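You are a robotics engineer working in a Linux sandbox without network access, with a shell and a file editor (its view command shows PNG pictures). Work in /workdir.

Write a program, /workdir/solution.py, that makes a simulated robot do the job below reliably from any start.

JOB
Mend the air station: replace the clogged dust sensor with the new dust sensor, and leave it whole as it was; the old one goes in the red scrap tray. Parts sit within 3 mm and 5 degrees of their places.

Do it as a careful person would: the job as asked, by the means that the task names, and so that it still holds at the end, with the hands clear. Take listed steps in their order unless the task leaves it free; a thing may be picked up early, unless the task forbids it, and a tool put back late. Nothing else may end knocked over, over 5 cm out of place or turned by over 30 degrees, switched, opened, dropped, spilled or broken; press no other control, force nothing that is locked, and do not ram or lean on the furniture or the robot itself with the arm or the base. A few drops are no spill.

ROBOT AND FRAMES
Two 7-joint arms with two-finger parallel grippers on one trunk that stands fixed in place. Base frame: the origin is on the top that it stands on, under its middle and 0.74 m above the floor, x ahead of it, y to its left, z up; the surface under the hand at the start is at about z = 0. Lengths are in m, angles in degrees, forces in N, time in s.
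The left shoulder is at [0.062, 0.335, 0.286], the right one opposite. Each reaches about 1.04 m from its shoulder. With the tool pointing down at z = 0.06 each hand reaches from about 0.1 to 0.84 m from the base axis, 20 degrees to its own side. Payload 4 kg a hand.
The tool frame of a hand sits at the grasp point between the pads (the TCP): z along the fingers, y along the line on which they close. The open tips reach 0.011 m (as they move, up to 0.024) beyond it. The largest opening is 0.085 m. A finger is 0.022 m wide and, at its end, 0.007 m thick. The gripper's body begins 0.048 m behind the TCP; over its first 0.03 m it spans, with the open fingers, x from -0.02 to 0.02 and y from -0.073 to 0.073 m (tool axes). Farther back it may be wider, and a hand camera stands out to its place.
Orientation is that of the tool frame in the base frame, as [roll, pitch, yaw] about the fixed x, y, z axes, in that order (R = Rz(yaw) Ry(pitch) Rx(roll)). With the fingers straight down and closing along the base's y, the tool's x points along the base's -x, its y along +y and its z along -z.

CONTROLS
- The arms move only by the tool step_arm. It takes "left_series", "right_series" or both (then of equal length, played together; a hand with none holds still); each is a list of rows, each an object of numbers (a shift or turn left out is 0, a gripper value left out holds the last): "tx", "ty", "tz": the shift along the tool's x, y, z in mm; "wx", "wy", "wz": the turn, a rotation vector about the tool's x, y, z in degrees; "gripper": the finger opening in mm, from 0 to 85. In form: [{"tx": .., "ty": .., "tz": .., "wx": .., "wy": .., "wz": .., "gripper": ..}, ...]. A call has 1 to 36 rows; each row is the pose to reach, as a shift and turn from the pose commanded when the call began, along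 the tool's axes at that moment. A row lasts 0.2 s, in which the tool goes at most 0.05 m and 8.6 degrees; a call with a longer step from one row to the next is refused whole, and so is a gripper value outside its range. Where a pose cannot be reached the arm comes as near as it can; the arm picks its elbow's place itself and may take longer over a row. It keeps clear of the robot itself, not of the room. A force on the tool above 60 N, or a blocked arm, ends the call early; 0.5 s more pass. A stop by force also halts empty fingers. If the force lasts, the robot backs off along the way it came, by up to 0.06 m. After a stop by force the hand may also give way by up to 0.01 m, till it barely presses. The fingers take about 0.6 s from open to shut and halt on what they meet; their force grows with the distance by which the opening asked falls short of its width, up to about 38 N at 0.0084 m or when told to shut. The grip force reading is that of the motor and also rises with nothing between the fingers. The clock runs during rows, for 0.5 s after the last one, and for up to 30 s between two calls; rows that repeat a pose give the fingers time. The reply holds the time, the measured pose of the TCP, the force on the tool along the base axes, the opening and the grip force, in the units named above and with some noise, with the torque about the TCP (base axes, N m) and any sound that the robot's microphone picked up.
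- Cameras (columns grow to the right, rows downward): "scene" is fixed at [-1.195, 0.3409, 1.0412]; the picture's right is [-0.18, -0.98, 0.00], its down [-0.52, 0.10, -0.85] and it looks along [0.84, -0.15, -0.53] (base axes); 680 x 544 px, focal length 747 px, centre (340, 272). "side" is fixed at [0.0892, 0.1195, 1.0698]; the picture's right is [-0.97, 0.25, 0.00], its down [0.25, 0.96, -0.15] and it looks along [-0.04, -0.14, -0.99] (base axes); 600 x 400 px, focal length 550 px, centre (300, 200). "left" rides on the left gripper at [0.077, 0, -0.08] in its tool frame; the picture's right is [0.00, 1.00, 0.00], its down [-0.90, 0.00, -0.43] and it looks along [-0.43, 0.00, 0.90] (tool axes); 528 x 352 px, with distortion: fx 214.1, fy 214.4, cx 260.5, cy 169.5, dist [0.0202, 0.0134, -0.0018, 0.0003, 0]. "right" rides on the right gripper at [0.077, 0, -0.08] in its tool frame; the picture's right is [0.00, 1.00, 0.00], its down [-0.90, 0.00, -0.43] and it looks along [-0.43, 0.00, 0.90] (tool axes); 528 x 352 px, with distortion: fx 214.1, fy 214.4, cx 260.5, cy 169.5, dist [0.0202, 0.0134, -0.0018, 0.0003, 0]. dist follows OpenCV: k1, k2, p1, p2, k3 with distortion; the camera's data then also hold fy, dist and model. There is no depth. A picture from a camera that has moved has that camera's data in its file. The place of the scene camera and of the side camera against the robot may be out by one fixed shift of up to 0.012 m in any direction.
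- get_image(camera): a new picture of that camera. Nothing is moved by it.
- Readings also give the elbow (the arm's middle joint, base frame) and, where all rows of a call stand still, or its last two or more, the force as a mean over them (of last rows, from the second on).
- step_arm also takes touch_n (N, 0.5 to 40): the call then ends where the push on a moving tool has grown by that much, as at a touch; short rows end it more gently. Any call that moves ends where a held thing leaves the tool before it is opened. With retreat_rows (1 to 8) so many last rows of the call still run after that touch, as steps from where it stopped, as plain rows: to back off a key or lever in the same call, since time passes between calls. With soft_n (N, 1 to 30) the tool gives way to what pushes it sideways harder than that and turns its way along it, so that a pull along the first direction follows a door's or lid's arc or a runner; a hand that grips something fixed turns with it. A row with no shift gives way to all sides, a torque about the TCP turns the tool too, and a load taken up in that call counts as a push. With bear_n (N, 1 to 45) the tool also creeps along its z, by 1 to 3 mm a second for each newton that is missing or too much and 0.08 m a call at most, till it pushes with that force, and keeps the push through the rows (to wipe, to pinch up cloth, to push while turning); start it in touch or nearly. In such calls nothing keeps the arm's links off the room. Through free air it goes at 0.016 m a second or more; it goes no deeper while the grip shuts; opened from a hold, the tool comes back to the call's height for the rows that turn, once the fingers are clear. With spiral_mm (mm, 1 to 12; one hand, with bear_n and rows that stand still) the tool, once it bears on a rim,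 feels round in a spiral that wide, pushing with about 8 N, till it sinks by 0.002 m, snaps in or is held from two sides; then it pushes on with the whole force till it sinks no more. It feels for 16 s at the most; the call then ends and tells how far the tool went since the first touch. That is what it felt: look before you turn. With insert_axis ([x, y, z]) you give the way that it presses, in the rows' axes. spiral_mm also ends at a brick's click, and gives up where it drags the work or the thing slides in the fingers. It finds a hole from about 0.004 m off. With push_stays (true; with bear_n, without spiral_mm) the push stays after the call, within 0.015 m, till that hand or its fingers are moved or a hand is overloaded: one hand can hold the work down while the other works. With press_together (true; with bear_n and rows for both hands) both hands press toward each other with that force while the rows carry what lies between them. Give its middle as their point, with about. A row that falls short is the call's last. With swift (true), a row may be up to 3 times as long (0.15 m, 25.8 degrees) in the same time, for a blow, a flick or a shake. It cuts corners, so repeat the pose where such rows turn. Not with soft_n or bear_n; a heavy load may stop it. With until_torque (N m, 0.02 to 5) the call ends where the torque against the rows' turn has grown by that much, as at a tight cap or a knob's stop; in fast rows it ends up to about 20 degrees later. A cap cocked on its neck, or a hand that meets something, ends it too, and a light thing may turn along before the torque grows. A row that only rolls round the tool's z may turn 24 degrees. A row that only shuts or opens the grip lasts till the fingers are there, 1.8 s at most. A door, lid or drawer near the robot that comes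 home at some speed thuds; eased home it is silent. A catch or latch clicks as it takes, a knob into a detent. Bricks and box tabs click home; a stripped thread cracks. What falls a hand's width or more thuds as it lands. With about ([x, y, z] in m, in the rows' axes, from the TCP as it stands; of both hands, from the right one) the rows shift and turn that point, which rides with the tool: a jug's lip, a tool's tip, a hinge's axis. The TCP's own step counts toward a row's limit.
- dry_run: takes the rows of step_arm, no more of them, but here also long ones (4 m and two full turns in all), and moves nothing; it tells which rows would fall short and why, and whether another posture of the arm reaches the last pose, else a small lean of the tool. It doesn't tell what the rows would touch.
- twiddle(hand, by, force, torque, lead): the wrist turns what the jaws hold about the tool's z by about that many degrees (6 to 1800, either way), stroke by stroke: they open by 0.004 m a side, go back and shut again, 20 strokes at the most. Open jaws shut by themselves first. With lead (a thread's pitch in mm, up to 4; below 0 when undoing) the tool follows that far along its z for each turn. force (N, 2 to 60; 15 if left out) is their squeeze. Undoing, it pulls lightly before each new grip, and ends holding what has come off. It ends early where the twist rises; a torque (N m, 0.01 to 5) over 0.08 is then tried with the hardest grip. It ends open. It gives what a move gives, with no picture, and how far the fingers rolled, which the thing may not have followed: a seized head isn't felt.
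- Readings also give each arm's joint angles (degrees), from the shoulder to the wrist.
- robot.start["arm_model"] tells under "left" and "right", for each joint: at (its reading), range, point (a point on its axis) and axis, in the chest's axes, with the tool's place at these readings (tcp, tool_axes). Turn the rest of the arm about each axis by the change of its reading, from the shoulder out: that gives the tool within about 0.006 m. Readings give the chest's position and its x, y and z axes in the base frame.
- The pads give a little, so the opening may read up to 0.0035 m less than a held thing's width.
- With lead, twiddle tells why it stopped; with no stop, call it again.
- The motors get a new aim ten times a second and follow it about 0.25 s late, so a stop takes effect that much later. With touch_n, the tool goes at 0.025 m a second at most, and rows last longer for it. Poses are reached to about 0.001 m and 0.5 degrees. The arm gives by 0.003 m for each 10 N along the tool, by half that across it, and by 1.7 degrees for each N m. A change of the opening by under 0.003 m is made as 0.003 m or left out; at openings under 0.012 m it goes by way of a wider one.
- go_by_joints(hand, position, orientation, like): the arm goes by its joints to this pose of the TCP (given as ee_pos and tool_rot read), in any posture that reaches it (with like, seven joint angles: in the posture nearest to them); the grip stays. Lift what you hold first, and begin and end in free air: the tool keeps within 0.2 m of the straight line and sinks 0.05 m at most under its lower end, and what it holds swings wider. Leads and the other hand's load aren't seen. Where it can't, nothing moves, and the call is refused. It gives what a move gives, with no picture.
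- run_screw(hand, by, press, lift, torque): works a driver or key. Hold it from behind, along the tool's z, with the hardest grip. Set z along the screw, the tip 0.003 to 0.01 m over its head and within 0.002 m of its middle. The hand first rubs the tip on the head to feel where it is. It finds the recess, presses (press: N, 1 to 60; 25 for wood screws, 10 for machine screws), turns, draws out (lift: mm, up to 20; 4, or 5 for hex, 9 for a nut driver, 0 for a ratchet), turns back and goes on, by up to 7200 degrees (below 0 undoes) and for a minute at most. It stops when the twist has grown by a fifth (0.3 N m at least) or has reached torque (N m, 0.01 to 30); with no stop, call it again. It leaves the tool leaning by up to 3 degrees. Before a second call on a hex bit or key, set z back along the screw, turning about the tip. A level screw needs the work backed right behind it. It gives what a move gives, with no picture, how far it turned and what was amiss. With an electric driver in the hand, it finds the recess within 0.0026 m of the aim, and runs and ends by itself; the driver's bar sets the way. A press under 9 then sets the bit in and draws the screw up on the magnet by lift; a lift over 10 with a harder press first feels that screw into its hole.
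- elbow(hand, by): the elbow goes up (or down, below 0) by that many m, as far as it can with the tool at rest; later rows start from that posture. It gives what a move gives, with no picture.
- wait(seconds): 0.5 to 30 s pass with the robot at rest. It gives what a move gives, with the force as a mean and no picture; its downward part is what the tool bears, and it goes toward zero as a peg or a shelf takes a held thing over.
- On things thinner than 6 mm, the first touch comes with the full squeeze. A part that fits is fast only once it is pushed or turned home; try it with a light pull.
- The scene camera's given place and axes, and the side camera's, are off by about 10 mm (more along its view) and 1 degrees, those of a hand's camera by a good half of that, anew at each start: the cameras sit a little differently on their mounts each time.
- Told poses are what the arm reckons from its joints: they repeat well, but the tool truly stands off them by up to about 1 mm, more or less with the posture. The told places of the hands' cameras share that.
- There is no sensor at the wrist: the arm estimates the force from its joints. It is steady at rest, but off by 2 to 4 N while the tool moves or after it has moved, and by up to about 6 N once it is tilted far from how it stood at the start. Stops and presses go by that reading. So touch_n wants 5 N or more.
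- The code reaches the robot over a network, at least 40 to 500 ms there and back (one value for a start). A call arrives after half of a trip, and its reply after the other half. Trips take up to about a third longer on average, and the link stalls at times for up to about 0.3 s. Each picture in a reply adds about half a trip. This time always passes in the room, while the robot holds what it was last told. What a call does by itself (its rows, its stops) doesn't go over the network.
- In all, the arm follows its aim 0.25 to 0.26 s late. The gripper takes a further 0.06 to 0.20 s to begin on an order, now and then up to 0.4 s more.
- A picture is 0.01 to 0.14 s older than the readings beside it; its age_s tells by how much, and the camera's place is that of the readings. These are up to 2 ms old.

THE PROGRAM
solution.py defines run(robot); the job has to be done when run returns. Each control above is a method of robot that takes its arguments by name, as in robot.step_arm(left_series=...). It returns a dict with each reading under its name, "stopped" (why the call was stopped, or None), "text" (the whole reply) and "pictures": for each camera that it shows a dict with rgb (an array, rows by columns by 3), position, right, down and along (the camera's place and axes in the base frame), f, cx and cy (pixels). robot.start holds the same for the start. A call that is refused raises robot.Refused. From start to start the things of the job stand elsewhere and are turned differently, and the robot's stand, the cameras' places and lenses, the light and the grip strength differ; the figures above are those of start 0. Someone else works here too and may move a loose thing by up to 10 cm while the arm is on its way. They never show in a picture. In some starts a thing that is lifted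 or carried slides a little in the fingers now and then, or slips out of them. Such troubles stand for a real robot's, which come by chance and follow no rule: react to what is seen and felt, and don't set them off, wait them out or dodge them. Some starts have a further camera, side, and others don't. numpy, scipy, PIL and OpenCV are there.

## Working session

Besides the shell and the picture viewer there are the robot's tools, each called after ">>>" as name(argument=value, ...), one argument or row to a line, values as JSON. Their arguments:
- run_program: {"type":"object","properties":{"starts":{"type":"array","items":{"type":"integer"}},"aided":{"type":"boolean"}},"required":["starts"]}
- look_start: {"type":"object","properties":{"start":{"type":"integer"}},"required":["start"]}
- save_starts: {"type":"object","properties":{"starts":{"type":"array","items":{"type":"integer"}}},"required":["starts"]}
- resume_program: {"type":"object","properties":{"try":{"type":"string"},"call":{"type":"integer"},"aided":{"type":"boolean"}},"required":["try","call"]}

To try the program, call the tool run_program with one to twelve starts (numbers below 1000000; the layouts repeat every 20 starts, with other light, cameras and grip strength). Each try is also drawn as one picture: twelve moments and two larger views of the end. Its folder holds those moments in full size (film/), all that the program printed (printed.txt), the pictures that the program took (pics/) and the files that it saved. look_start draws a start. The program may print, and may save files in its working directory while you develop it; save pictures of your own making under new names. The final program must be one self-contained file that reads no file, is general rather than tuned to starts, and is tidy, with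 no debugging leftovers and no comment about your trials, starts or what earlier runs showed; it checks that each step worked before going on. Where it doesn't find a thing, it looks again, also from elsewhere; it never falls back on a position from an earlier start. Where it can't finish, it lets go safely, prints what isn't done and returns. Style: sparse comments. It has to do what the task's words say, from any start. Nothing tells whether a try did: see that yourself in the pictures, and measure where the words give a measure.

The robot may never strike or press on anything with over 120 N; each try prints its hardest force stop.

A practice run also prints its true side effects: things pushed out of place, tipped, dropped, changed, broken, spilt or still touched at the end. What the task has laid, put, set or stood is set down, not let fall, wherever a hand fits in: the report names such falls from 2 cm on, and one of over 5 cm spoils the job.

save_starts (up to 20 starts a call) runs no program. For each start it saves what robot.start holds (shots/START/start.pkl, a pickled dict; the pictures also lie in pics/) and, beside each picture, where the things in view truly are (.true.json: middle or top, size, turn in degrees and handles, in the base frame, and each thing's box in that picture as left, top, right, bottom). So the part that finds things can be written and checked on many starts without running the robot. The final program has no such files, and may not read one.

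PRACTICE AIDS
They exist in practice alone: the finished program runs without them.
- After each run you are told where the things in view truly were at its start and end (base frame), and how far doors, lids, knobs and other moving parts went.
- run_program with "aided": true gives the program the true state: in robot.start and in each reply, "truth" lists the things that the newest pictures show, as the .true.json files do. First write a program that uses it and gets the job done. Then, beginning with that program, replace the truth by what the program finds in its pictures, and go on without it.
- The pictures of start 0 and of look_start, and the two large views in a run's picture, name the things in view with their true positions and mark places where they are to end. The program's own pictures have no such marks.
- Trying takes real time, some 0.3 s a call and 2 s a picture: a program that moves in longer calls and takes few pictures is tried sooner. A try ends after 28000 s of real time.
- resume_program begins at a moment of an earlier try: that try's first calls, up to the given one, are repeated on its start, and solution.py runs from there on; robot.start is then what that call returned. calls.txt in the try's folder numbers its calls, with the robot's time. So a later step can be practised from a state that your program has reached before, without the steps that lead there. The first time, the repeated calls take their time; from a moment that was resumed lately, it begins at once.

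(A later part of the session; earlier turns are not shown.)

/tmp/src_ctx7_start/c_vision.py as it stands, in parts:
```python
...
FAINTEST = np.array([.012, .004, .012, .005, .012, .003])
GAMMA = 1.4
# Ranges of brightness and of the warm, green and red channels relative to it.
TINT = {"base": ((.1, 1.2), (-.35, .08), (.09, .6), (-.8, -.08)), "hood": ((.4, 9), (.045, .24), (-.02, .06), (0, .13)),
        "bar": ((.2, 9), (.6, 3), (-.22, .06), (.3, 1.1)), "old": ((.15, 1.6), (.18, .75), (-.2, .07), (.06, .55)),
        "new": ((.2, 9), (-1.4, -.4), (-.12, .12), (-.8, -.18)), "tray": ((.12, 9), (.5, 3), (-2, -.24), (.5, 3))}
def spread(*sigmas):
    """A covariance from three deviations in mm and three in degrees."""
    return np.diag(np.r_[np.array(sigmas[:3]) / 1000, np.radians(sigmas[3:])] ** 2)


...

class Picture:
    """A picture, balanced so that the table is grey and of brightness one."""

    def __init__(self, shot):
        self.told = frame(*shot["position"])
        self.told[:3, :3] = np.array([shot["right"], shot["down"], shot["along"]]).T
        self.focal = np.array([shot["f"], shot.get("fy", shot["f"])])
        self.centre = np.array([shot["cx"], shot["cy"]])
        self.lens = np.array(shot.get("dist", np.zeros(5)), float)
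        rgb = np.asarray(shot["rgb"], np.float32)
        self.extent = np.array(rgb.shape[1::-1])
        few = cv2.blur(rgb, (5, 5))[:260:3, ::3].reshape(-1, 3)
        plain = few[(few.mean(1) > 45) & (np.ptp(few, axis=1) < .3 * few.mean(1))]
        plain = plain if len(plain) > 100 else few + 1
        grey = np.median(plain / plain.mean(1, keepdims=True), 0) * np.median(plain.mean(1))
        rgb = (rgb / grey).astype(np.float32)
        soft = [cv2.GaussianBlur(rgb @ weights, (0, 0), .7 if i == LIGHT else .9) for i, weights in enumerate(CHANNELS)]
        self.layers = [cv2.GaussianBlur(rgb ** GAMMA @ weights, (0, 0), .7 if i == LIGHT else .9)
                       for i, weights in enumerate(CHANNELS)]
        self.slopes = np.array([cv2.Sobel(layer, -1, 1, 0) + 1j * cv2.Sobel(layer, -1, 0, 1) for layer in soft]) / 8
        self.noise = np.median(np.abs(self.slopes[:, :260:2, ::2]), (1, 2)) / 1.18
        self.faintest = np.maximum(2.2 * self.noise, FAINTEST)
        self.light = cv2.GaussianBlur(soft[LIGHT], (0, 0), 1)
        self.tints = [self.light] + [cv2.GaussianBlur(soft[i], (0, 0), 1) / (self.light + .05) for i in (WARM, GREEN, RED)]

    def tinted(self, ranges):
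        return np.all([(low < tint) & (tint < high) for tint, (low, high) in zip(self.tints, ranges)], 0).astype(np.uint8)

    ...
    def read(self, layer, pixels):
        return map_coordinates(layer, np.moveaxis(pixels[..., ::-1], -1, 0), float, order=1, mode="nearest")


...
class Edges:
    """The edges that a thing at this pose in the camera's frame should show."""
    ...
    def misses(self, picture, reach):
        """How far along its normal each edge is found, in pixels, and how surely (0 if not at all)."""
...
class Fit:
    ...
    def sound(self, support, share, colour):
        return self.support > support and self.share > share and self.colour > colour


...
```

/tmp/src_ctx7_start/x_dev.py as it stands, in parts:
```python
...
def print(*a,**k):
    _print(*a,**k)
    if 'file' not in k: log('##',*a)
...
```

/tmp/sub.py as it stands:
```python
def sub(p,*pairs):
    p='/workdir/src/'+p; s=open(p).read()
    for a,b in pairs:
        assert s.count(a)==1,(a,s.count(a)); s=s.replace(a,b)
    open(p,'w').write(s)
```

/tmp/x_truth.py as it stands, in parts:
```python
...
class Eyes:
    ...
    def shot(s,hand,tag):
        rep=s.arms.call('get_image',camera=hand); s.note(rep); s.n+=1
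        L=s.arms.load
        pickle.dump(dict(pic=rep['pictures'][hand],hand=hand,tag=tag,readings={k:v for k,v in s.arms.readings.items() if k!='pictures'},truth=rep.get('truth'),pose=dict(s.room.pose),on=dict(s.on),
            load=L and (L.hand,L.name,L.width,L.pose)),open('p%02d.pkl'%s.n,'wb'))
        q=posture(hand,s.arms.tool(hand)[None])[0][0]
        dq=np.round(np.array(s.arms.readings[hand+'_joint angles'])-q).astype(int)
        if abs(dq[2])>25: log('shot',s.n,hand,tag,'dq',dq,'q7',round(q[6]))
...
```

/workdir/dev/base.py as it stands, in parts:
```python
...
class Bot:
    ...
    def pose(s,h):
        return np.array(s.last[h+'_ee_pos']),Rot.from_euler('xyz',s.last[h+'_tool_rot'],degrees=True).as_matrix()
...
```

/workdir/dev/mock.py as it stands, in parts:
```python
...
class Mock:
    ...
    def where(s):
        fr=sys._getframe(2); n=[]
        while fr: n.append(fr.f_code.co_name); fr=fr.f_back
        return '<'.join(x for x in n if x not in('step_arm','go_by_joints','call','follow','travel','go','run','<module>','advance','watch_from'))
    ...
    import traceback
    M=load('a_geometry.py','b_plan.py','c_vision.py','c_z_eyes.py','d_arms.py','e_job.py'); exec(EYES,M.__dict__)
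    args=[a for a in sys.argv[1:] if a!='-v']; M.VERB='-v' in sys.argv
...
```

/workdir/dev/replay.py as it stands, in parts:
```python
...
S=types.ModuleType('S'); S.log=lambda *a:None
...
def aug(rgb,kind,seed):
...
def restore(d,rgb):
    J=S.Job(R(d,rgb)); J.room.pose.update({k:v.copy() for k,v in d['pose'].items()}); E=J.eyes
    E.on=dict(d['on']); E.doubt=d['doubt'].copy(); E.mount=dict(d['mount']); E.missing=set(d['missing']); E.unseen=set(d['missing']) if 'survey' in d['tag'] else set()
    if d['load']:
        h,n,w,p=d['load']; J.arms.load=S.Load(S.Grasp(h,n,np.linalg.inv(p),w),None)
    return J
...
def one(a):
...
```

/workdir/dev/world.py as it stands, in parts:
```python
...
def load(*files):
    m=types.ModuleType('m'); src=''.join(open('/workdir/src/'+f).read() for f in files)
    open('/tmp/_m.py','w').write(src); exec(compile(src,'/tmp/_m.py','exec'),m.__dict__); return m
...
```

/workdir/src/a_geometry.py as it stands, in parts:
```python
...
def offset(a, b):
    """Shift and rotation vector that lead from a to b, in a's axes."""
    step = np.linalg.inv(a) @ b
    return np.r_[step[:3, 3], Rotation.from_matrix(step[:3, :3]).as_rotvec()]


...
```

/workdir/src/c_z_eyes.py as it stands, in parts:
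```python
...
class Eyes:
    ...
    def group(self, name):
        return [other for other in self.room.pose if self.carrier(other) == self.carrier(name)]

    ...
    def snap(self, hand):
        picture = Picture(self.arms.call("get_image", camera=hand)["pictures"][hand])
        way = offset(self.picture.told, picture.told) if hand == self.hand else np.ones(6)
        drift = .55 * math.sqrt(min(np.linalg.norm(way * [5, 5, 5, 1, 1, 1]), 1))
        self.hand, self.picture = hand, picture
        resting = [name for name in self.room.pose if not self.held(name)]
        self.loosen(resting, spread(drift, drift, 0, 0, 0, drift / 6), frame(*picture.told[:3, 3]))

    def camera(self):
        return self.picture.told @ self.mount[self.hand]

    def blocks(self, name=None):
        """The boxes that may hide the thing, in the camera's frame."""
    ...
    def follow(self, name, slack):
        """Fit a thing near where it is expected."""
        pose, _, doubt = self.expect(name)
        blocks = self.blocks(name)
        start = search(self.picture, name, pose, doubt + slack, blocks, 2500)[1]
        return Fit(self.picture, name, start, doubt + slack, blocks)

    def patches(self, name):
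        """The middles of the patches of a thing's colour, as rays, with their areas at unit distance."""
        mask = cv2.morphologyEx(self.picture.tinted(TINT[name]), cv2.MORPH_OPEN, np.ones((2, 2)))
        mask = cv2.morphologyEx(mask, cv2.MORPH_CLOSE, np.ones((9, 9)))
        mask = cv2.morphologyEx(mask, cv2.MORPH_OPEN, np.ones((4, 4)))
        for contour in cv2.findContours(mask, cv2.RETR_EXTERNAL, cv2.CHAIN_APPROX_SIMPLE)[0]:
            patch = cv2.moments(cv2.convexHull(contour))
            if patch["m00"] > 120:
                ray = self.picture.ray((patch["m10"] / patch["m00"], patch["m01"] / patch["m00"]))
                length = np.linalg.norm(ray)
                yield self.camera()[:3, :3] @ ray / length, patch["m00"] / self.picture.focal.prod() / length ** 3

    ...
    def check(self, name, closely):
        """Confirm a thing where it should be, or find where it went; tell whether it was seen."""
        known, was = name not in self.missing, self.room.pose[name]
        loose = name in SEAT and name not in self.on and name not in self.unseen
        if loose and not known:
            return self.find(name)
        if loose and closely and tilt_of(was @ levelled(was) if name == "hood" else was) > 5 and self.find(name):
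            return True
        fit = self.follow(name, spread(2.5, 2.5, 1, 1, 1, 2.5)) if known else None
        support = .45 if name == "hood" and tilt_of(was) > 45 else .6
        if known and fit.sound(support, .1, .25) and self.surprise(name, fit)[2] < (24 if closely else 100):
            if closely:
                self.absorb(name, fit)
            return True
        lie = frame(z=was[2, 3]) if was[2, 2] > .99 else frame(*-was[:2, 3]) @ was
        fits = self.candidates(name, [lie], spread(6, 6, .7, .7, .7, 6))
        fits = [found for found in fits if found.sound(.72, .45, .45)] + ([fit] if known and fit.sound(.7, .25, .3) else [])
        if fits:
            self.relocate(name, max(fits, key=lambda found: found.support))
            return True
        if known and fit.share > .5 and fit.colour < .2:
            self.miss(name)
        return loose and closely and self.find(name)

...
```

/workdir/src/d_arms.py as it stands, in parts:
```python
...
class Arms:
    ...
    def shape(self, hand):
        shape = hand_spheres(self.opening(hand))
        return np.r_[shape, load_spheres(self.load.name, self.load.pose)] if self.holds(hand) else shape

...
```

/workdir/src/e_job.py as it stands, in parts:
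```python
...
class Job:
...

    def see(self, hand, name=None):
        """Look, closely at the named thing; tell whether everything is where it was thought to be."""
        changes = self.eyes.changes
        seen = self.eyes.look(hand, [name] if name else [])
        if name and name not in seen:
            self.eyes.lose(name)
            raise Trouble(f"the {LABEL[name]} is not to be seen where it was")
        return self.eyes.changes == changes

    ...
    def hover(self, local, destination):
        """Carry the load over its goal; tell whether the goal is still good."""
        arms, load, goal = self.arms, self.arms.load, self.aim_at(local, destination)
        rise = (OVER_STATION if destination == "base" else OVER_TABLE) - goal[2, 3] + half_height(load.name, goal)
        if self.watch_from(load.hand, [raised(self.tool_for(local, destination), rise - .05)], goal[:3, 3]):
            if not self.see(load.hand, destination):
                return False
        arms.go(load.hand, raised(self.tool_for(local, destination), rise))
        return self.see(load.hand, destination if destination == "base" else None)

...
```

```bash
cd /workdir; python3 - <<'E'
exec(open('/tmp/sub.py').read())
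sub('c_vision.py',('''class Picture:
    """A picture, balanced so that the table is grey and of brightness one."""
''','''def balanced(rgb):
    """The picture with the table, its commonest light colour, made grey and of brightness one.

    Overexposure hides the colour of pale things: the brightest of them are given the hood's, the others the table's.
    """
    few = cv2.blur(rgb, (5, 5))[:260:3, ::3].reshape(-1, 3) + 1
    few = few[few.mean(1) > .5 * np.percentile(few.mean(1), 70)]
    hues, near = few / few.mean(1, keepdims=True), np.ones(len(few), bool)
    for width in (.15, .08):
        miss = np.abs(hues - np.median(hues[near], 0)).max(1)
        near = miss <= max(width, np.percentile(miss, 30))
    grey = np.median(hues[near], 0) * np.median(few[near].mean(1))
    even = rgb / grey
    top = even.max(2, keepdims=True)
    washed = (rgb.max(2, keepdims=True) > 250) & (even.min(2, keepdims=True) > .55 * top)
    return np.where(washed, top * np.where(top > min(1.25, 245 / grey.min()), IVORY, 1), even).astype(np.float32)


class Picture:
    """A hand camera's picture, with its lens and the layers in which edges and colours are sought."""
'''),
('''        rgb = np.asarray(shot["rgb"], np.float32)
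        self.extent = np.array(rgb.shape[1::-1])
        few = cv2.blur(rgb, (5, 5))[:260:3, ::3].reshape(-1, 3)
        plain = few[(few.mean(1) > 45) & (np.ptp(few, axis=1) < .3 * few.mean(1))]
        plain = plain if len(plain) > 100 else few + 1
        grey = np.median(plain / plain.mean(1, keepdims=True), 0) * np.median(plain.mean(1))
        rgb = (rgb / grey).astype(np.float32)
''','''        rgb = balanced(np.asarray(shot["rgb"], np.float32))
        self.extent = np.array(rgb.shape[1::-1])
'''),
('GAMMA = 1.4\n','GAMMA = 1.4\nIVORY = np.array([1.05, 1.01, .93])\n'))
sub('c_z_eyes.py',
('''        mask = cv2.morphologyEx(self.picture.tinted(TINT[name]), cv2.MORPH_OPEN, np.ones((2, 2)))
''','''        mask = np.max([self.picture.tinted(TINT[part]) for part in (self.group(name) if name == "base" else [name])], 0)
        mask = cv2.morphologyEx(mask, cv2.MORPH_OPEN, np.ones((2, 2)))
'''),
('''        fit = self.follow(name, spread(2.5, 2.5, 1, 1, 1, 2.5)) if known else None
''','''        fit = None if name in self.unseen else self.follow(name, spread(2.5, 2.5, 1, 1, 1, 2.5))
'''),
('fit.sound(support, .1, .25)','fit.sound(support, .15, .25)'),
('([fit] if known and fit.sound(.7, .25, .3) else [])','([fit] if fit and fit.sound(.7, .25, .3) else [])'))
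sub('e_job.py',
('''    def see(self, hand, name=None):''','''    def see(self, hand, name=None, may_hide=False):'''),
('''        if name and name not in seen:''','''        if name and name not in seen and not may_hide:'''),
('''        return self.see(load.hand, destination if destination == "base" else None)''','''        return self.see(load.hand, destination if destination == "base" else None, load.name == "hood")'''))
E
export OMP_NUM_THREADS=1 OPENBLAS_NUM_THREADS=1; time V=12 python3 dev/replay.py none,blue,red,green,grey+bright,blue+bright,red+bright,grey+glare,dark,noise,pale,vivid,flat,hard 7 track
```

```text
none fail 0/289 err [[0.6, 1.6, 2.0], [0.2, 0.5, 0.9]] 
    []
blue fail 3/289 err [[0.6, 1.6, 2.0], [0.2, 0.5, 2.1]] confirm new 1/7; quiet 2/129;
    [('confirm new', '027418/p35'), ('quiet', '027418/p35'), ('quiet', '032808/p22')]
red fail 0/289 err [[0.6, 1.6, 2.0], [0.2, 0.5, 0.9]] 
    []
green fail 0/289 err [[0.6, 1.6, 1.9], [0.2, 0.5, 0.9]] 
    []
grey+bright fail 5/289 err [[0.6, 1.6, 3.5], [0.2, 0.6, 74.6]] confirm bar 1/6; confirm new 1/7; quiet 3/129;
    [('confirm bar', '027409/p38'), ('quiet', '027409/p38'), ('confirm new', '027418/p35'), ('quiet', '027418/p35'), ('quiet', '032808/p22')]
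blue+bright fail 7/289 err [[0.7, 1.6, 5.7], [0.2, 0.6, 10.9]] confirm new 2/7; quiet 4/129; see new 1/7;
    [('confirm new', '027418/p35'), ('quiet', '027418/p35'), ('quiet', '032808/p22'), ('see new', '033805/p25'), ('quiet', '033805/p25'), ('confirm new', '033805/p32'), ('quiet', '033805/p32')]
red+bright fail 14/289 err [[0.7, 1.5, 2.2], [0.3, 0.8, 2.2]] confirm bar 1/6; quiet 8/129; see bar 4/7; see hood 1/29;
    [('confirm bar', '027409/p38'), ('quiet', '027409/p38'), ('see hood', '027411/p06'), ('quiet', '027411/p06'), ('see bar', '027416/p28'), ('quiet', '027416/p28'), ('quiet', '027418/p28'), ('see bar', '032801/p29'), ('quiet', '032801/p29'), ('quiet', '033805/p25'), ('see bar', '033808/p38'), ('quiet', '033808/p38')]
grey+glare fail 12/289 err [[0.7, 1.6, 3.9], [0.2, 0.7, 2.6]] confirm bar 1/6; confirm new 2/7; quiet 6/129; see bar 3/7;
    [('confirm bar', '027409/p38'), ('quiet', '027409/p38'), ('see bar', '027416/p28'), ('confirm new', '027418/p35'), ('quiet', '027418/p35'), ('see bar', '032801/p29'), ('quiet', '032801/p29'), ('quiet', '032808/p22'), ('quiet', '033805/p25'), ('confirm new', '033805/p32'), ('quiet', '033805/p32'), ('see bar', '033814/p31')]
dark fail 3/289 err [[0.6, 1.5, 1.9], [0.2, 0.5, 0.9]] load old 3/6;
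    [('load old', '027402/p20'), ('load old', '027403/p21'), ('load old', '033815/p22')]
noise fail 12/289 err [[0.6, 1.5, 2.0], [0.3, 0.5, 0.9]] confirm new 1/7; confirm old 1/11; load old 6/6; quiet 2/129; see base/new 1/4; see old 1/1;
    [('load old', '027402/p20'), ('load old', '027403/p21'), ('confirm new', '027403/p28'), ('quiet', '027403/p28'), ('load old', '027411/p20'), ('load old', '027413/p20'), ('see old', '032808/p22'), ('load old', '033813/p22'), ('confirm old', '033814/p24'), ('quiet', '033814/p24'), ('load old', '033815/p22'), ('see base/new', '033819/p32')]
pale fail 3/289 err [[0.6, 1.6, 3.0], [0.2, 0.5, 70.5]] confirm bar 1/6; quiet 2/129;
    [('confirm bar', '027409/p38'), ('quiet', '027409/p38'), ('quiet', '032808/p22')]
vivid fail 0/289 err [[0.6, 1.6, 2.0], [0.2, 0.5, 0.9]] 
    []
flat fail 2/289 err [[0.7, 1.6, 2.5], [0.2, 0.6, 1.0]] confirm bar 1/6; quiet 1/129;
    [('confirm bar', '027409/p38'), ('quiet', '027409/p38')]
hard fail 1/289 err [[0.6, 1.4, 2.3], [0.2, 0.6, 0.9]] quiet 1/129;
    [('quiet', '027417/p29')]
real	4m56.250s
user	9m2.065s
sys	0m27.512s
```

```bash
cd /workdir; cat > dev/why.py <<'E'
import sys; sys.path.insert(0,'/workdir/dev')
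from replay import *
ims=[]
for a in sys.argv[1:]:
    kind,c,n=a.split(':'); f=f'runs/{c[:3]}_start{c[3:6]}/{c[7:]}.pkl'; d=pickle.load(open(f,'rb')); rgb=aug(d['pic']['rgb'],kind,1); J=restore(d,rgb); E=J.eyes; E.snap(d['hand'])
    fit=E.follow(n,S.spread(2,2,2,3,3,3)); print(a,d['tag'],'s%.2f v%.2f c%.2f'%(fit.support,fit.share,fit.colour),np.round(S.offset(J.room.pose[n],E.camera()@fit.pose)*[1e3,1e3,1e3,57,57,57],1))
    ed=S.Edges(E.picture,n,fit.pose,E.blocks(n)); miss,sure=ed.misses(E.picture,1.2)
    bal=np.clip(S.balanced(rgb.astype(np.float32))*150,0,255).astype(np.uint8); m=E.picture.tinted(S.TINT[n])
    cx,cy=np.clip(ed.pixels.mean(0).astype(int),[80,80],[448,272]); k=2.5
    t=[cv2.resize(x[cy-80:cy+80,cx-80:cx+80],None,fx=k,fy=k,interpolation=cv2.INTER_CUBIC) for x in (bal[...,::-1],np.dstack([m*200]*3))]
    for p,a_,b_ in zip(ed.pixels,miss,sure): cv2.circle(t[0],tuple(((p-[cx-80,cy-80]+.5)*k).astype(int).tolist()),1,(0,255,0) if b_>0 and abs(a_)<1.1 else (0,0,255),-1)
    ims.append(np.vstack(t))
cv2.imwrite('/tmp/m.png',np.hstack(ims))
E
python3 dev/why.py grey+bright:027409/p38:bar blue:027418/p35:new red+bright:032801/p29:bar blue+bright:033805/p25:new noise:027403/p28:new
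```

```text
grey+bright:027409/p38:bar confirm<let_go s0.72 v1.00 c0.38 [ 0.9 -0.5  2.6 -0.5  1.4  1.2]
blue:027418/p35:new confirm<let_go s0.85 v0.86 c0.85 [ 1.2  1.5 -2.3  4.4 -1.5  2.4]
red+bright:032801/p29:bar reach s0.96 v1.00 c0.06 [ 0.8  1.1  0.3  0.4  1.1 -0.6]
blue+bright:033805/p25:new reach s0.80 v1.00 c0.04 [ 0.8  1.1 -2.8  0.5 -5.1 -0.6]
noise:027403/p28:new confirm<let_go s0.98 v0.85 c0.89 [-0.5 -0.2  0.5 -0.8  0.6  0.6]
```

View /tmp/m.png

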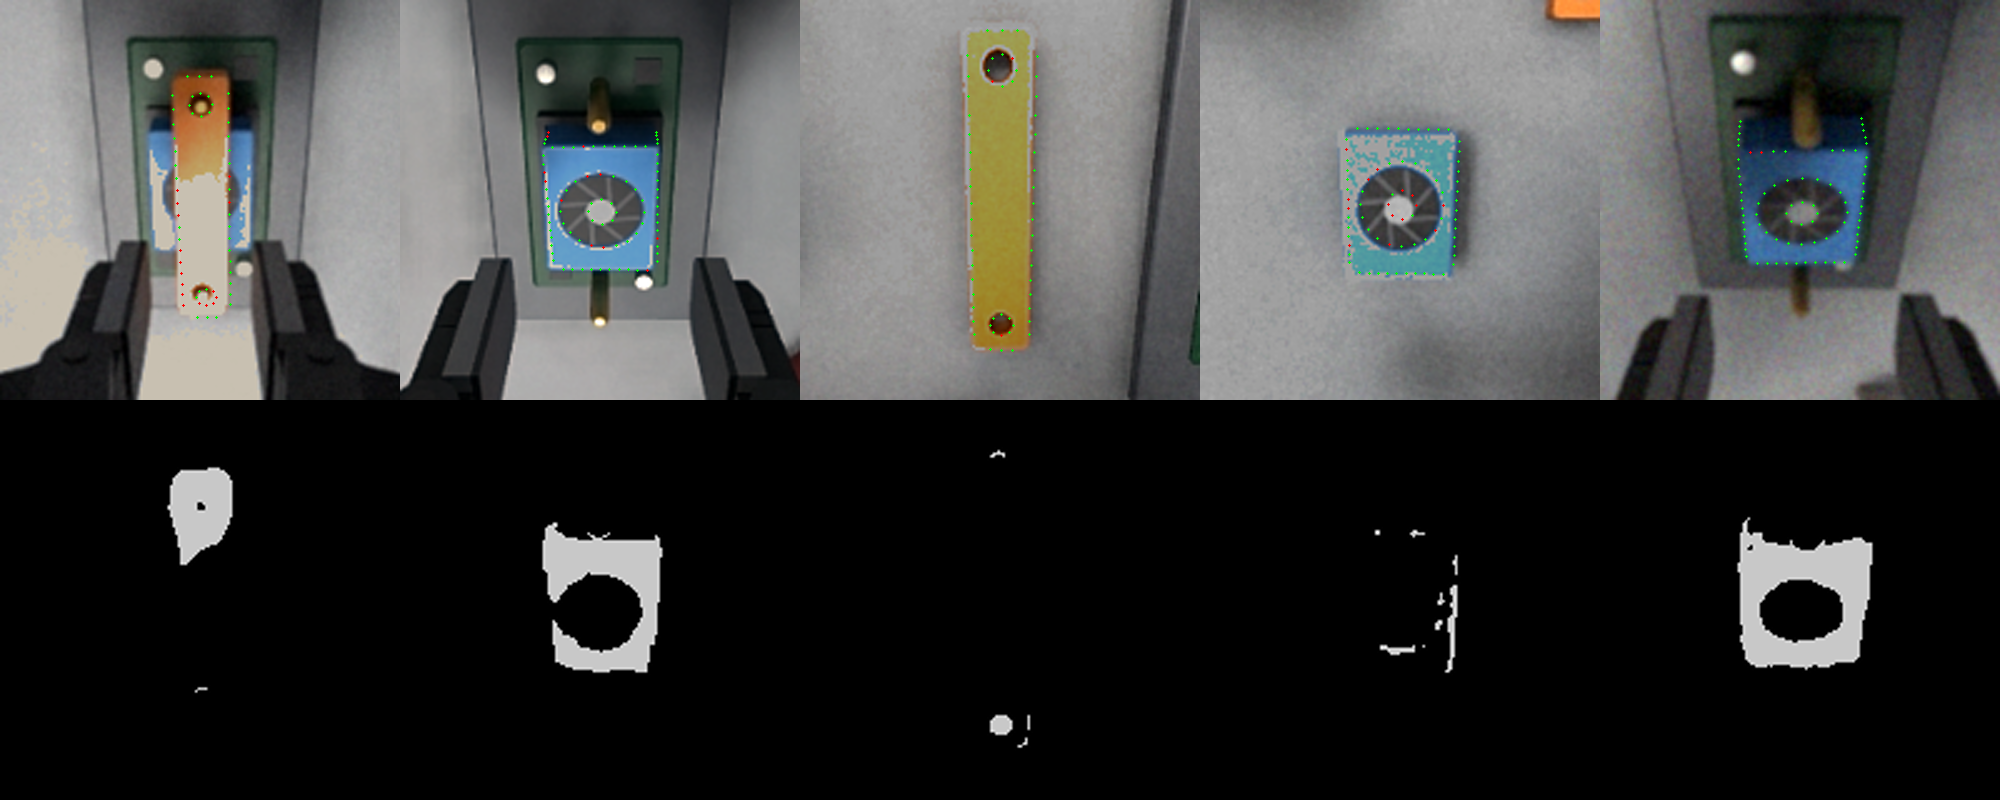

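```bash
cd /workdir && wc -l src/*.py && cat src/c_vision.py
```

```text
   232 src/a_geometry.py
   408 src/b_plan.py
   266 src/c_vision.py
   355 src/c_z_eyes.py
   205 src/d_arms.py
   459 src/e_job.py
    61 src/x_dev.py
  1986 total


# ---------------------------------------------------------------- pictures

LIGHT, WARM, BLUE, GREEN, RED, OCHRE = range(6)
CHANNELS = np.array([(.33, .34, .33), (1, 0, -1), (-1, 0, 1), (-.5, 1, -.5), (1, -1, 0), (0, 1, -1)], np.float32)
FAINTEST = np.array([.012, .004, .012, .005, .012, .003])
GAMMA = 1.4
IVORY = np.array([1.05, 1.01, .93])
# Ranges of brightness and of the warm, green and red channels relative to it.
TINT = {"base": ((.1, 1.2), (-.35, .08), (.09, .6), (-.8, -.08)), "hood": ((.4, 9), (.045, .24), (-.02, .06), (0, .13)),
        "bar": ((.2, 9), (.6, 3), (-.22, .06), (.3, 1.1)), "old": ((.15, 1.6), (.18, .75), (-.2, .07), (.06, .55)),
        "new": ((.2, 9), (-1.4, -.4), (-.12, .12), (-.8, -.18)), "tray": ((.12, 9), (.5, 3), (-2, -.24), (.5, 3))}


def spread(*sigmas):
    """A covariance from three deviations in mm and three in degrees."""
    return np.diag(np.r_[np.array(sigmas[:3]) / 1000, np.radians(sigmas[3:])] ** 2)


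def carried(pose):
    """The matrix that takes a small motion from a frame at pose into the outer frame."""
    turn = pose[:3, :3]
    return np.block([[turn, np.cross(pose[:3, 3], turn.T).T], [np.zeros((3, 3)), turn]])


def balanced(rgb):
    """The picture with the table, its commonest light colour, made grey and of brightness one.

    Overexposure hides the colour of pale things: the brightest of them are given the hood's, the others the table's.
    """
    few = cv2.blur(rgb, (5, 5))[:260:3, ::3].reshape(-1, 3) + 1
    few = few[few.mean(1) > .5 * np.percentile(few.mean(1), 70)]
    hues, near = few / few.mean(1, keepdims=True), np.ones(len(few), bool)
    for width in (.15, .08):
        miss = np.abs(hues - np.median(hues[near], 0)).max(1)
        near = miss <= max(width, np.percentile(miss, 30))
    grey = np.median(hues[near], 0) * np.median(few[near].mean(1))
    even = rgb / grey
    top = even.max(2, keepdims=True)
    washed = (rgb.max(2, keepdims=True) > 250) & (even.min(2, keepdims=True) > .55 * top)
    return np.where(washed, top * np.where(top > min(1.25, 245 / grey.min()), IVORY, 1), even).astype(np.float32)


class Picture:
    """A hand camera's picture, with its lens and the layers in which edges and colours are sought."""

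    def __init__(self, shot):
        self.told = frame(*shot["position"])
        self.told[:3, :3] = np.array([shot["right"], shot["down"], shot["along"]]).T
        self.focal = np.array([shot["f"], shot.get("fy", shot["f"])])
        self.centre = np.array([shot["cx"], shot["cy"]])
        self.lens = np.array(shot.get("dist", np.zeros(5)), float)
        rgb = balanced(np.asarray(shot["rgb"], np.float32))
        self.extent = np.array(rgb.shape[1::-1])
        soft = [cv2.GaussianBlur(rgb @ weights, (0, 0), .7 if i == LIGHT else .9) for i, weights in enumerate(CHANNELS)]
        self.layers = [cv2.GaussianBlur(rgb ** GAMMA @ weights, (0, 0), .7 if i == LIGHT else .9)
                       for i, weights in enumerate(CHANNELS)]
        self.slopes = np.array([cv2.Sobel(layer, -1, 1, 0) + 1j * cv2.Sobel(layer, -1, 0, 1) for layer in soft]) / 8
        self.noise = np.median(np.abs(self.slopes[:, :260:2, ::2]), (1, 2)) / 1.18
        self.faintest = np.maximum(2.2 * self.noise, FAINTEST)
        self.light = cv2.GaussianBlur(soft[LIGHT], (0, 0), 1)
        self.tints = [self.light] + [cv2.GaussianBlur(soft[i], (0, 0), 1) / (self.light + .05) for i in (WARM, GREEN, RED)]

    def tinted(self, ranges):
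        return np.all([(low < tint) & (tint < high) for tint, (low, high) in zip(self.tints, ranges)], 0).astype(np.uint8)

    def ray(self, pixel):
        matrix = np.array([[self.focal[0], 0, self.centre[0]], [0, self.focal[1], self.centre[1]], [0, 0, 1]])
        return np.r_[cv2.undistortPoints(np.array([[pixel]], float), matrix, self.lens).ravel(), 1]

    def project(self, points):
        """Pixels of points given in the camera's frame."""
        depth = np.maximum(points[..., 2], .005)
        x, y = np.clip(points[..., 0] / depth, -3, 3), np.clip(points[..., 1] / depth, -3, 3)
        k1, k2, p1, p2, k3 = self.lens
        r = x * x + y * y
        bulge = 1 + r * (k1 + r * (k2 + r * k3))
        bent = [x * bulge + 2 * p1 * x * y + p2 * (r + 2 * x * x), y * bulge + p1 * (r + 2 * y * y) + 2 * p2 * x * y]
        return np.stack(bent, -1) * self.focal + self.centre

    def shows(self, points, blocks):
        """Which points (camera frame) lie in the picture and not behind one of the blocks."""
        pixels = self.project(points)
        seen = (points[:, 2] > .02) & (pixels > 4).all(1) & (pixels < self.extent - [5, 20]).all(1)
        poses, halves = np.array([pose for pose, _ in blocks]), np.array([size for _, size in blocks])[:, None] / 2
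        eye = -poses[:, None, :3, 3] @ poses[:, :3, :3]
        rays = (points[seen] * (1 - .002 / points[seen, 2:])) @ poses[:, :3, :3] + 1e-12
        near, far = (-halves - eye) / rays, (halves - eye) / rays
        enter, leave = np.minimum(near, far).max(2), np.maximum(near, far).min(2)
        seen[seen] = ~((enter < leave) & (enter > 0) & (enter < 1)).any(0)
        return seen

    def read(self, layer, pixels):
        return map_coordinates(layer, np.moveaxis(pixels[..., ::-1], -1, 0), float, order=1, mode="nearest")


# ---------------------------------------------------------------- what the things look like
# An edge is a row of: point (3), direction along it (3), direction in which its channel falls (3), channel, weight.

def straight_mark(start, end, count, falling, channel, weight):
    start, end = np.array(start, float), np.array(end, float)
    points = start + (np.arange(count)[:, None] + .5) / count * (end - start)
    return np.c_[points / 1000, np.tile([*(end - start), *falling, channel, weight], (count, 1))]


def round_mark(centre, radius, count, sense, channel, weight):
    angles = np.arange(count) * 2 * np.pi / count
    out = np.stack([np.cos(angles), np.sin(angles), 0 * angles], 1)
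    return np.c_[(centre + radius * out) / 1000, np.cross([0, 0, 1], out), sense * out, np.tile([channel, weight], (count, 1))]


SLOTS = 4.79 * np.arange(-5, 6)
MARKS = {
    "base": [round_mark((s * 39, s * 16, 15.7), 2.75, 8, 1, LIGHT, .8) for s in (-1, 1)]
    + [round_mark((s * 33, 0, 42.3), 1.5, 6, 1, LIGHT, .8) for s in (-1, 1)]
    + [straight_mark((-10.5, 10 * s + 2.1 * t, 9), (10.5, 10 * s + 2.1 * t, 9), 7, (0, t, 0), WARM, .7)
       for s in (-1, 1) for t in (-1, 1)],
    "hood": [straight_mark((x + 1.06 * s, -15, 20.45), (x + 1.06 * s, 15, 20.45), 3, (-s, 0, 0), LIGHT, 1) for x in SLOTS for s in (-1, 1)]
    + [straight_mark((x - 1, 17.95 * s, 20.45), (x + 1, 17.95 * s, 20.45), 1, (0, -s, 0), LIGHT, 1) for x in SLOTS for s in (-1, 1)],
    "bar": [round_mark((s * 33, 0, 5), 3.33, 8, -1, WARM, .8) for s in (-1, 1)],
    "new": [round_mark((0, 0, 11), 13, 20, -1, BLUE, 1), round_mark((0, 0, 11), 4.4, 8, 1, LIGHT, .8)],
    "old": [], "tray": []}
# Rounded boxes as they appear: height of the middle, size, radii of level and upright edges (mm), channel, weight.
BODIES = {"base": [(7.5, (95.8, 52, 3), 2.3, 2, GREEN, .8), (0, (132.1, 80.4, 12), 1.8, 2, LIGHT, -.6)],
          "hood": [(0, (100.7, 56.8, 40.9), 2.3, 4.2, WARM, .7)], "bar": [(0, (82.15, 16.15, 10), 0, 2, WARM, 1)],
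          "new": [(0, (44.2, 34.05, 22), 1.2, .8, BLUE, 1)], "old": [(0, (44.2, 34.05, 22), 1.2, .8, OCHRE, .6)],
          "tray": [(0, (90, 72, 22), 1, 5, RED, .6)]}


def outline(eye, top, height, size, level_radius, upright_radius, channel, weight):
    """The edges along a rounded box's silhouette; a negative weight means a box darker than its ground.

    Given the axis that points up, the sides count as shaded: the top's rim shows, and a narrow side doesn't.
    """
    half, eye = np.array(size) / 2, 1000 * eye - [0, 0, height]
    rows = []
    for k, s, t in itertools.product(range(3), (-1, 1), (-1, 1)):
        i, j = (k + 1) % 3, (k + 2) % 3
        facing = [axis for axis, side in ((i, s), (j, t)) if side * eye[axis] > half[axis]]
        radius = upright_radius if k == 2 else level_radius
        along, corner = np.eye(3)[k], s * np.eye(3)[i] + t * np.eye(3)[j]
        middle, reach = corner * (half - radius), half[k] - (level_radius if k == 2 else upright_radius) - 1
        if len(facing) == 2 and top in facing:
            middle, out = middle + .7 * radius * corner, corner * (1 - 2 * np.eye(3)[top])
        elif len(facing) == 1:
            out = np.cross(along, middle - eye)
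            out *= np.sign(out @ corner) / np.linalg.norm(out)
            middle, side = middle + radius * out, facing[0]
            if top not in (None, side) and size[top] * (abs(eye[side]) - half[side]) < .024 * eye @ eye:
                continue
        else:
            continue
        if reach > 2:
            middle[2] += height
            rows.append(straight_mark(middle - reach * along, middle + reach * along, round(min(reach / 1.5, 18)),
                                      np.sign(weight) * out, channel, abs(weight) * (1 if len(facing) == 1 else .7)))
    return rows


class Edges:
    """The edges that a thing at this pose in the camera's frame should show."""

    def __init__(self, picture, name, pose, blocks):
        eye = np.linalg.inv(pose)[:3, 3]
        rows = [mark for mark in MARKS[name] if eye[2] - mark[0, 2] > .3 * np.linalg.norm(eye)]
        top = None if name in ("base", "hood") else int(np.abs(picture.told[2, :3] @ pose[:3, :3]).argmax())
        rows = np.vstack(rows + [part for body in BODIES[name] for part in outline(eye, top, *body)] + [np.zeros((0, 11))])
        points = place(pose, rows[:, :3])
        keep = picture.shows(points, blocks)
        self.share = keep.mean() if len(keep) else 0.
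        self.rows, points = rows[keep], points[keep]
        self.channel, self.weight = self.rows[:, 9].astype(int), self.rows[:, 10]
        self.pixels = picture.project(points)
        moved = picture.project(points[:, None] + 1e-5 * pose[:3, :3].T) - self.pixels[:, None]
        by_shift = np.swapaxes(moved, 1, 2) * 1e5
        self.jacobian = np.concatenate([by_shift, np.cross(self.rows[:, None, :3], by_shift)], 2)
        along = np.einsum("nij,nj->ni", by_shift, self.rows[:, 3:6])
        self.along = along / np.linalg.norm(along, axis=1, keepdims=True)
        self.normal = self.along[:, ::-1] * [1, -1]
        self.normal *= np.sign(np.einsum("ni,nij,nj->n", self.normal, by_shift, self.rows[:, 6:9]))[:, None]

    def agreement(self, picture, steps):
        """How well the picture bears the edges out after each of these small motions."""
        width, height = picture.extent
        moved = (steps.astype(np.float32) @ self.jacobian.reshape(-1, 6).T.astype(np.float32)).reshape(len(steps), -1, 2)
        pixels = np.rint(moved + self.pixels.astype(np.float32)).astype(np.int32)
        index = (self.channel * height + pixels[..., 1].clip(0, height - 1)) * width + pixels[..., 0].clip(0, width - 1)
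        facing = -(self.normal @ [1, -1j]) / (2.5 * picture.faintest[self.channel])
        fall = (picture.slopes.ravel()[index] * facing.astype(np.complex64)).real
        return (fall / (1 + np.abs(fall))).clip(-.2) @ self.weight / self.weight.sum()

    def misses(self, picture, reach):
        """How far along its normal each edge is found, in pixels, and how surely (0 if not at all)."""
        steps = np.arange(-6, 6.1, .5)
        pixels = (self.pixels[:, None, None] + steps[:, None, None] * self.normal[:, None, None]
                  + np.array([-.7, .7])[:, None] * self.along[:, None, None])
        profile = np.zeros(pixels.shape[:2])
        for channel in set(self.channel):
            profile[self.channel == channel] = picture.read(picture.layers[channel], pixels[self.channel == channel]).mean(2)
        fall = (profile[:, :-4] + profile[:, 1:-3] - profile[:, 3:-1] - profile[:, 4:]) / 3
        fall /= GAMMA * np.maximum(picture.read(picture.light, self.pixels), .1)[:, None] ** (GAMMA - 1)
        left, middle, right = fall[:, :-2], fall[:, 1:-1], fall[:, 2:]
        peaks = (middle >= left) & (middle > right) & (middle > picture.faintest[self.channel, None])
        where = steps[3:-3] + .25 * (left - right) / np.minimum(left + right - 2 * middle, -1e-9) * peaks
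        pick = np.arange(len(fall)), (peaks * middle * np.exp(-.5 * (where / reach) ** 2)).argmax(1)
        blur = 1.5 * picture.noise[self.channel] / np.maximum(middle[pick], 1e-6)
        return where[pick], peaks[pick] / np.hypot(.3 / self.weight, blur)


def search(picture, name, pose, doubt, blocks, count=5000):
    """The best of many poses drawn round pose, with its agreement."""
    edges = Edges(picture, name, pose, blocks)
    if len(edges.rows) < 12:
        return -1., pose
    dice, root = np.random.default_rng(0), np.linalg.cholesky(doubt)
    draws = dice.normal(size=(count, 6)) * dice.uniform(.2, 1.2, (count, 1))
    for scatter in (.25, .1, .04, 0):
        scores = edges.agreement(picture, draws @ root.T) - .004 * (draws ** 2).sum(1)
        order = np.argsort(-scores)[:max(count // 150, 6)]
        best, draws = draws[order[0]], np.repeat(draws[order], 20, 0)
        draws += scatter * dice.normal(size=draws.shape) * (np.arange(len(draws)) % 20 > 0)[:, None]
    return scores[order[0]], pose @ motion(root @ best)


class Fit:
    """A thing's pose in the camera's frame, drawn onto the picture's edges, and how well it suits them."""

    def __init__(self, picture, name, start, doubt, blocks):
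        self.pose, self.support, self.evidence, self.share, self.colour = start, 0., 0., 0., 0.
        stiffness = np.linalg.inv(doubt)
        for reach in (2.2, 1.6, 1.2, 1.2):
            edges = Edges(picture, name, self.pose, blocks)
            if len(edges.rows) < 12:
                return
            miss, sureness = edges.misses(picture, reach)
            rows = np.einsum("ni,nij->nj", edges.normal, edges.jacobian)
            step, back = np.zeros(6), offset(self.pose, start)
            for scale in (reach, .6 * reach, .5 * reach):
                weights = sureness ** 2 / (1 + ((miss - rows @ step) / scale) ** 2) ** 2 / 3
                information, pull = rows.T * weights @ rows, rows.T * weights @ miss
                step = np.linalg.solve(information + stiffness, pull + stiffness @ back)
            self.pose = self.pose @ motion(step)
        self.doubt = np.linalg.inv(information + np.linalg.inv(spread(50, 50, 50, 40, 40, 40)))
        self.rest = self.doubt @ (pull - information @ step)
        self.support = np.average((np.abs(miss - rows @ step) < 1.1) & (sureness > 0), weights=edges.weight)
        self.evidence = (self.support - .5) * edges.weight.sum()
        self.share, self.colour = edges.share, colour_share(picture, name, self.pose, blocks)

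    def sound(self, support, share, colour):
        return self.support > support and self.share > share and self.colour > colour


def colour_share(picture, name, pose, blocks):
    """How much of a thing's visible faces has its colour; one if next to nothing of them shows.

    The hood's faint colour only shows where the light falls on it from above.
    """
    height, size = BODIES[name][0][:2]
    eye, steps = np.linalg.inv(pose)[:3, 3], (-.86, -.7, -.35, 0, .35, .7, .86)
    lit = np.flatnonzero((np.sign(eye) * (picture.told[2, :3] @ pose[:3, :3]) > .3) | (name != "hood"))
    faces = [np.roll([np.sign(eye[k]), u, v], k) for k in lit for u in steps for v in steps
             if abs(eye[k]) - size[k] / 2000 > .3 * np.linalg.norm(eye) and max(abs(u), abs(v)) > .8]
    points = place(pose, (np.reshape(faces, (-1, 3)) * size / 2 + [0, 0, height]) / 1000)
    points = points[picture.shows(points, blocks)]
    return picture.read(picture.tinted(TINT[name]), picture.project(points)).mean() if len(points) > 4 else 1.
```

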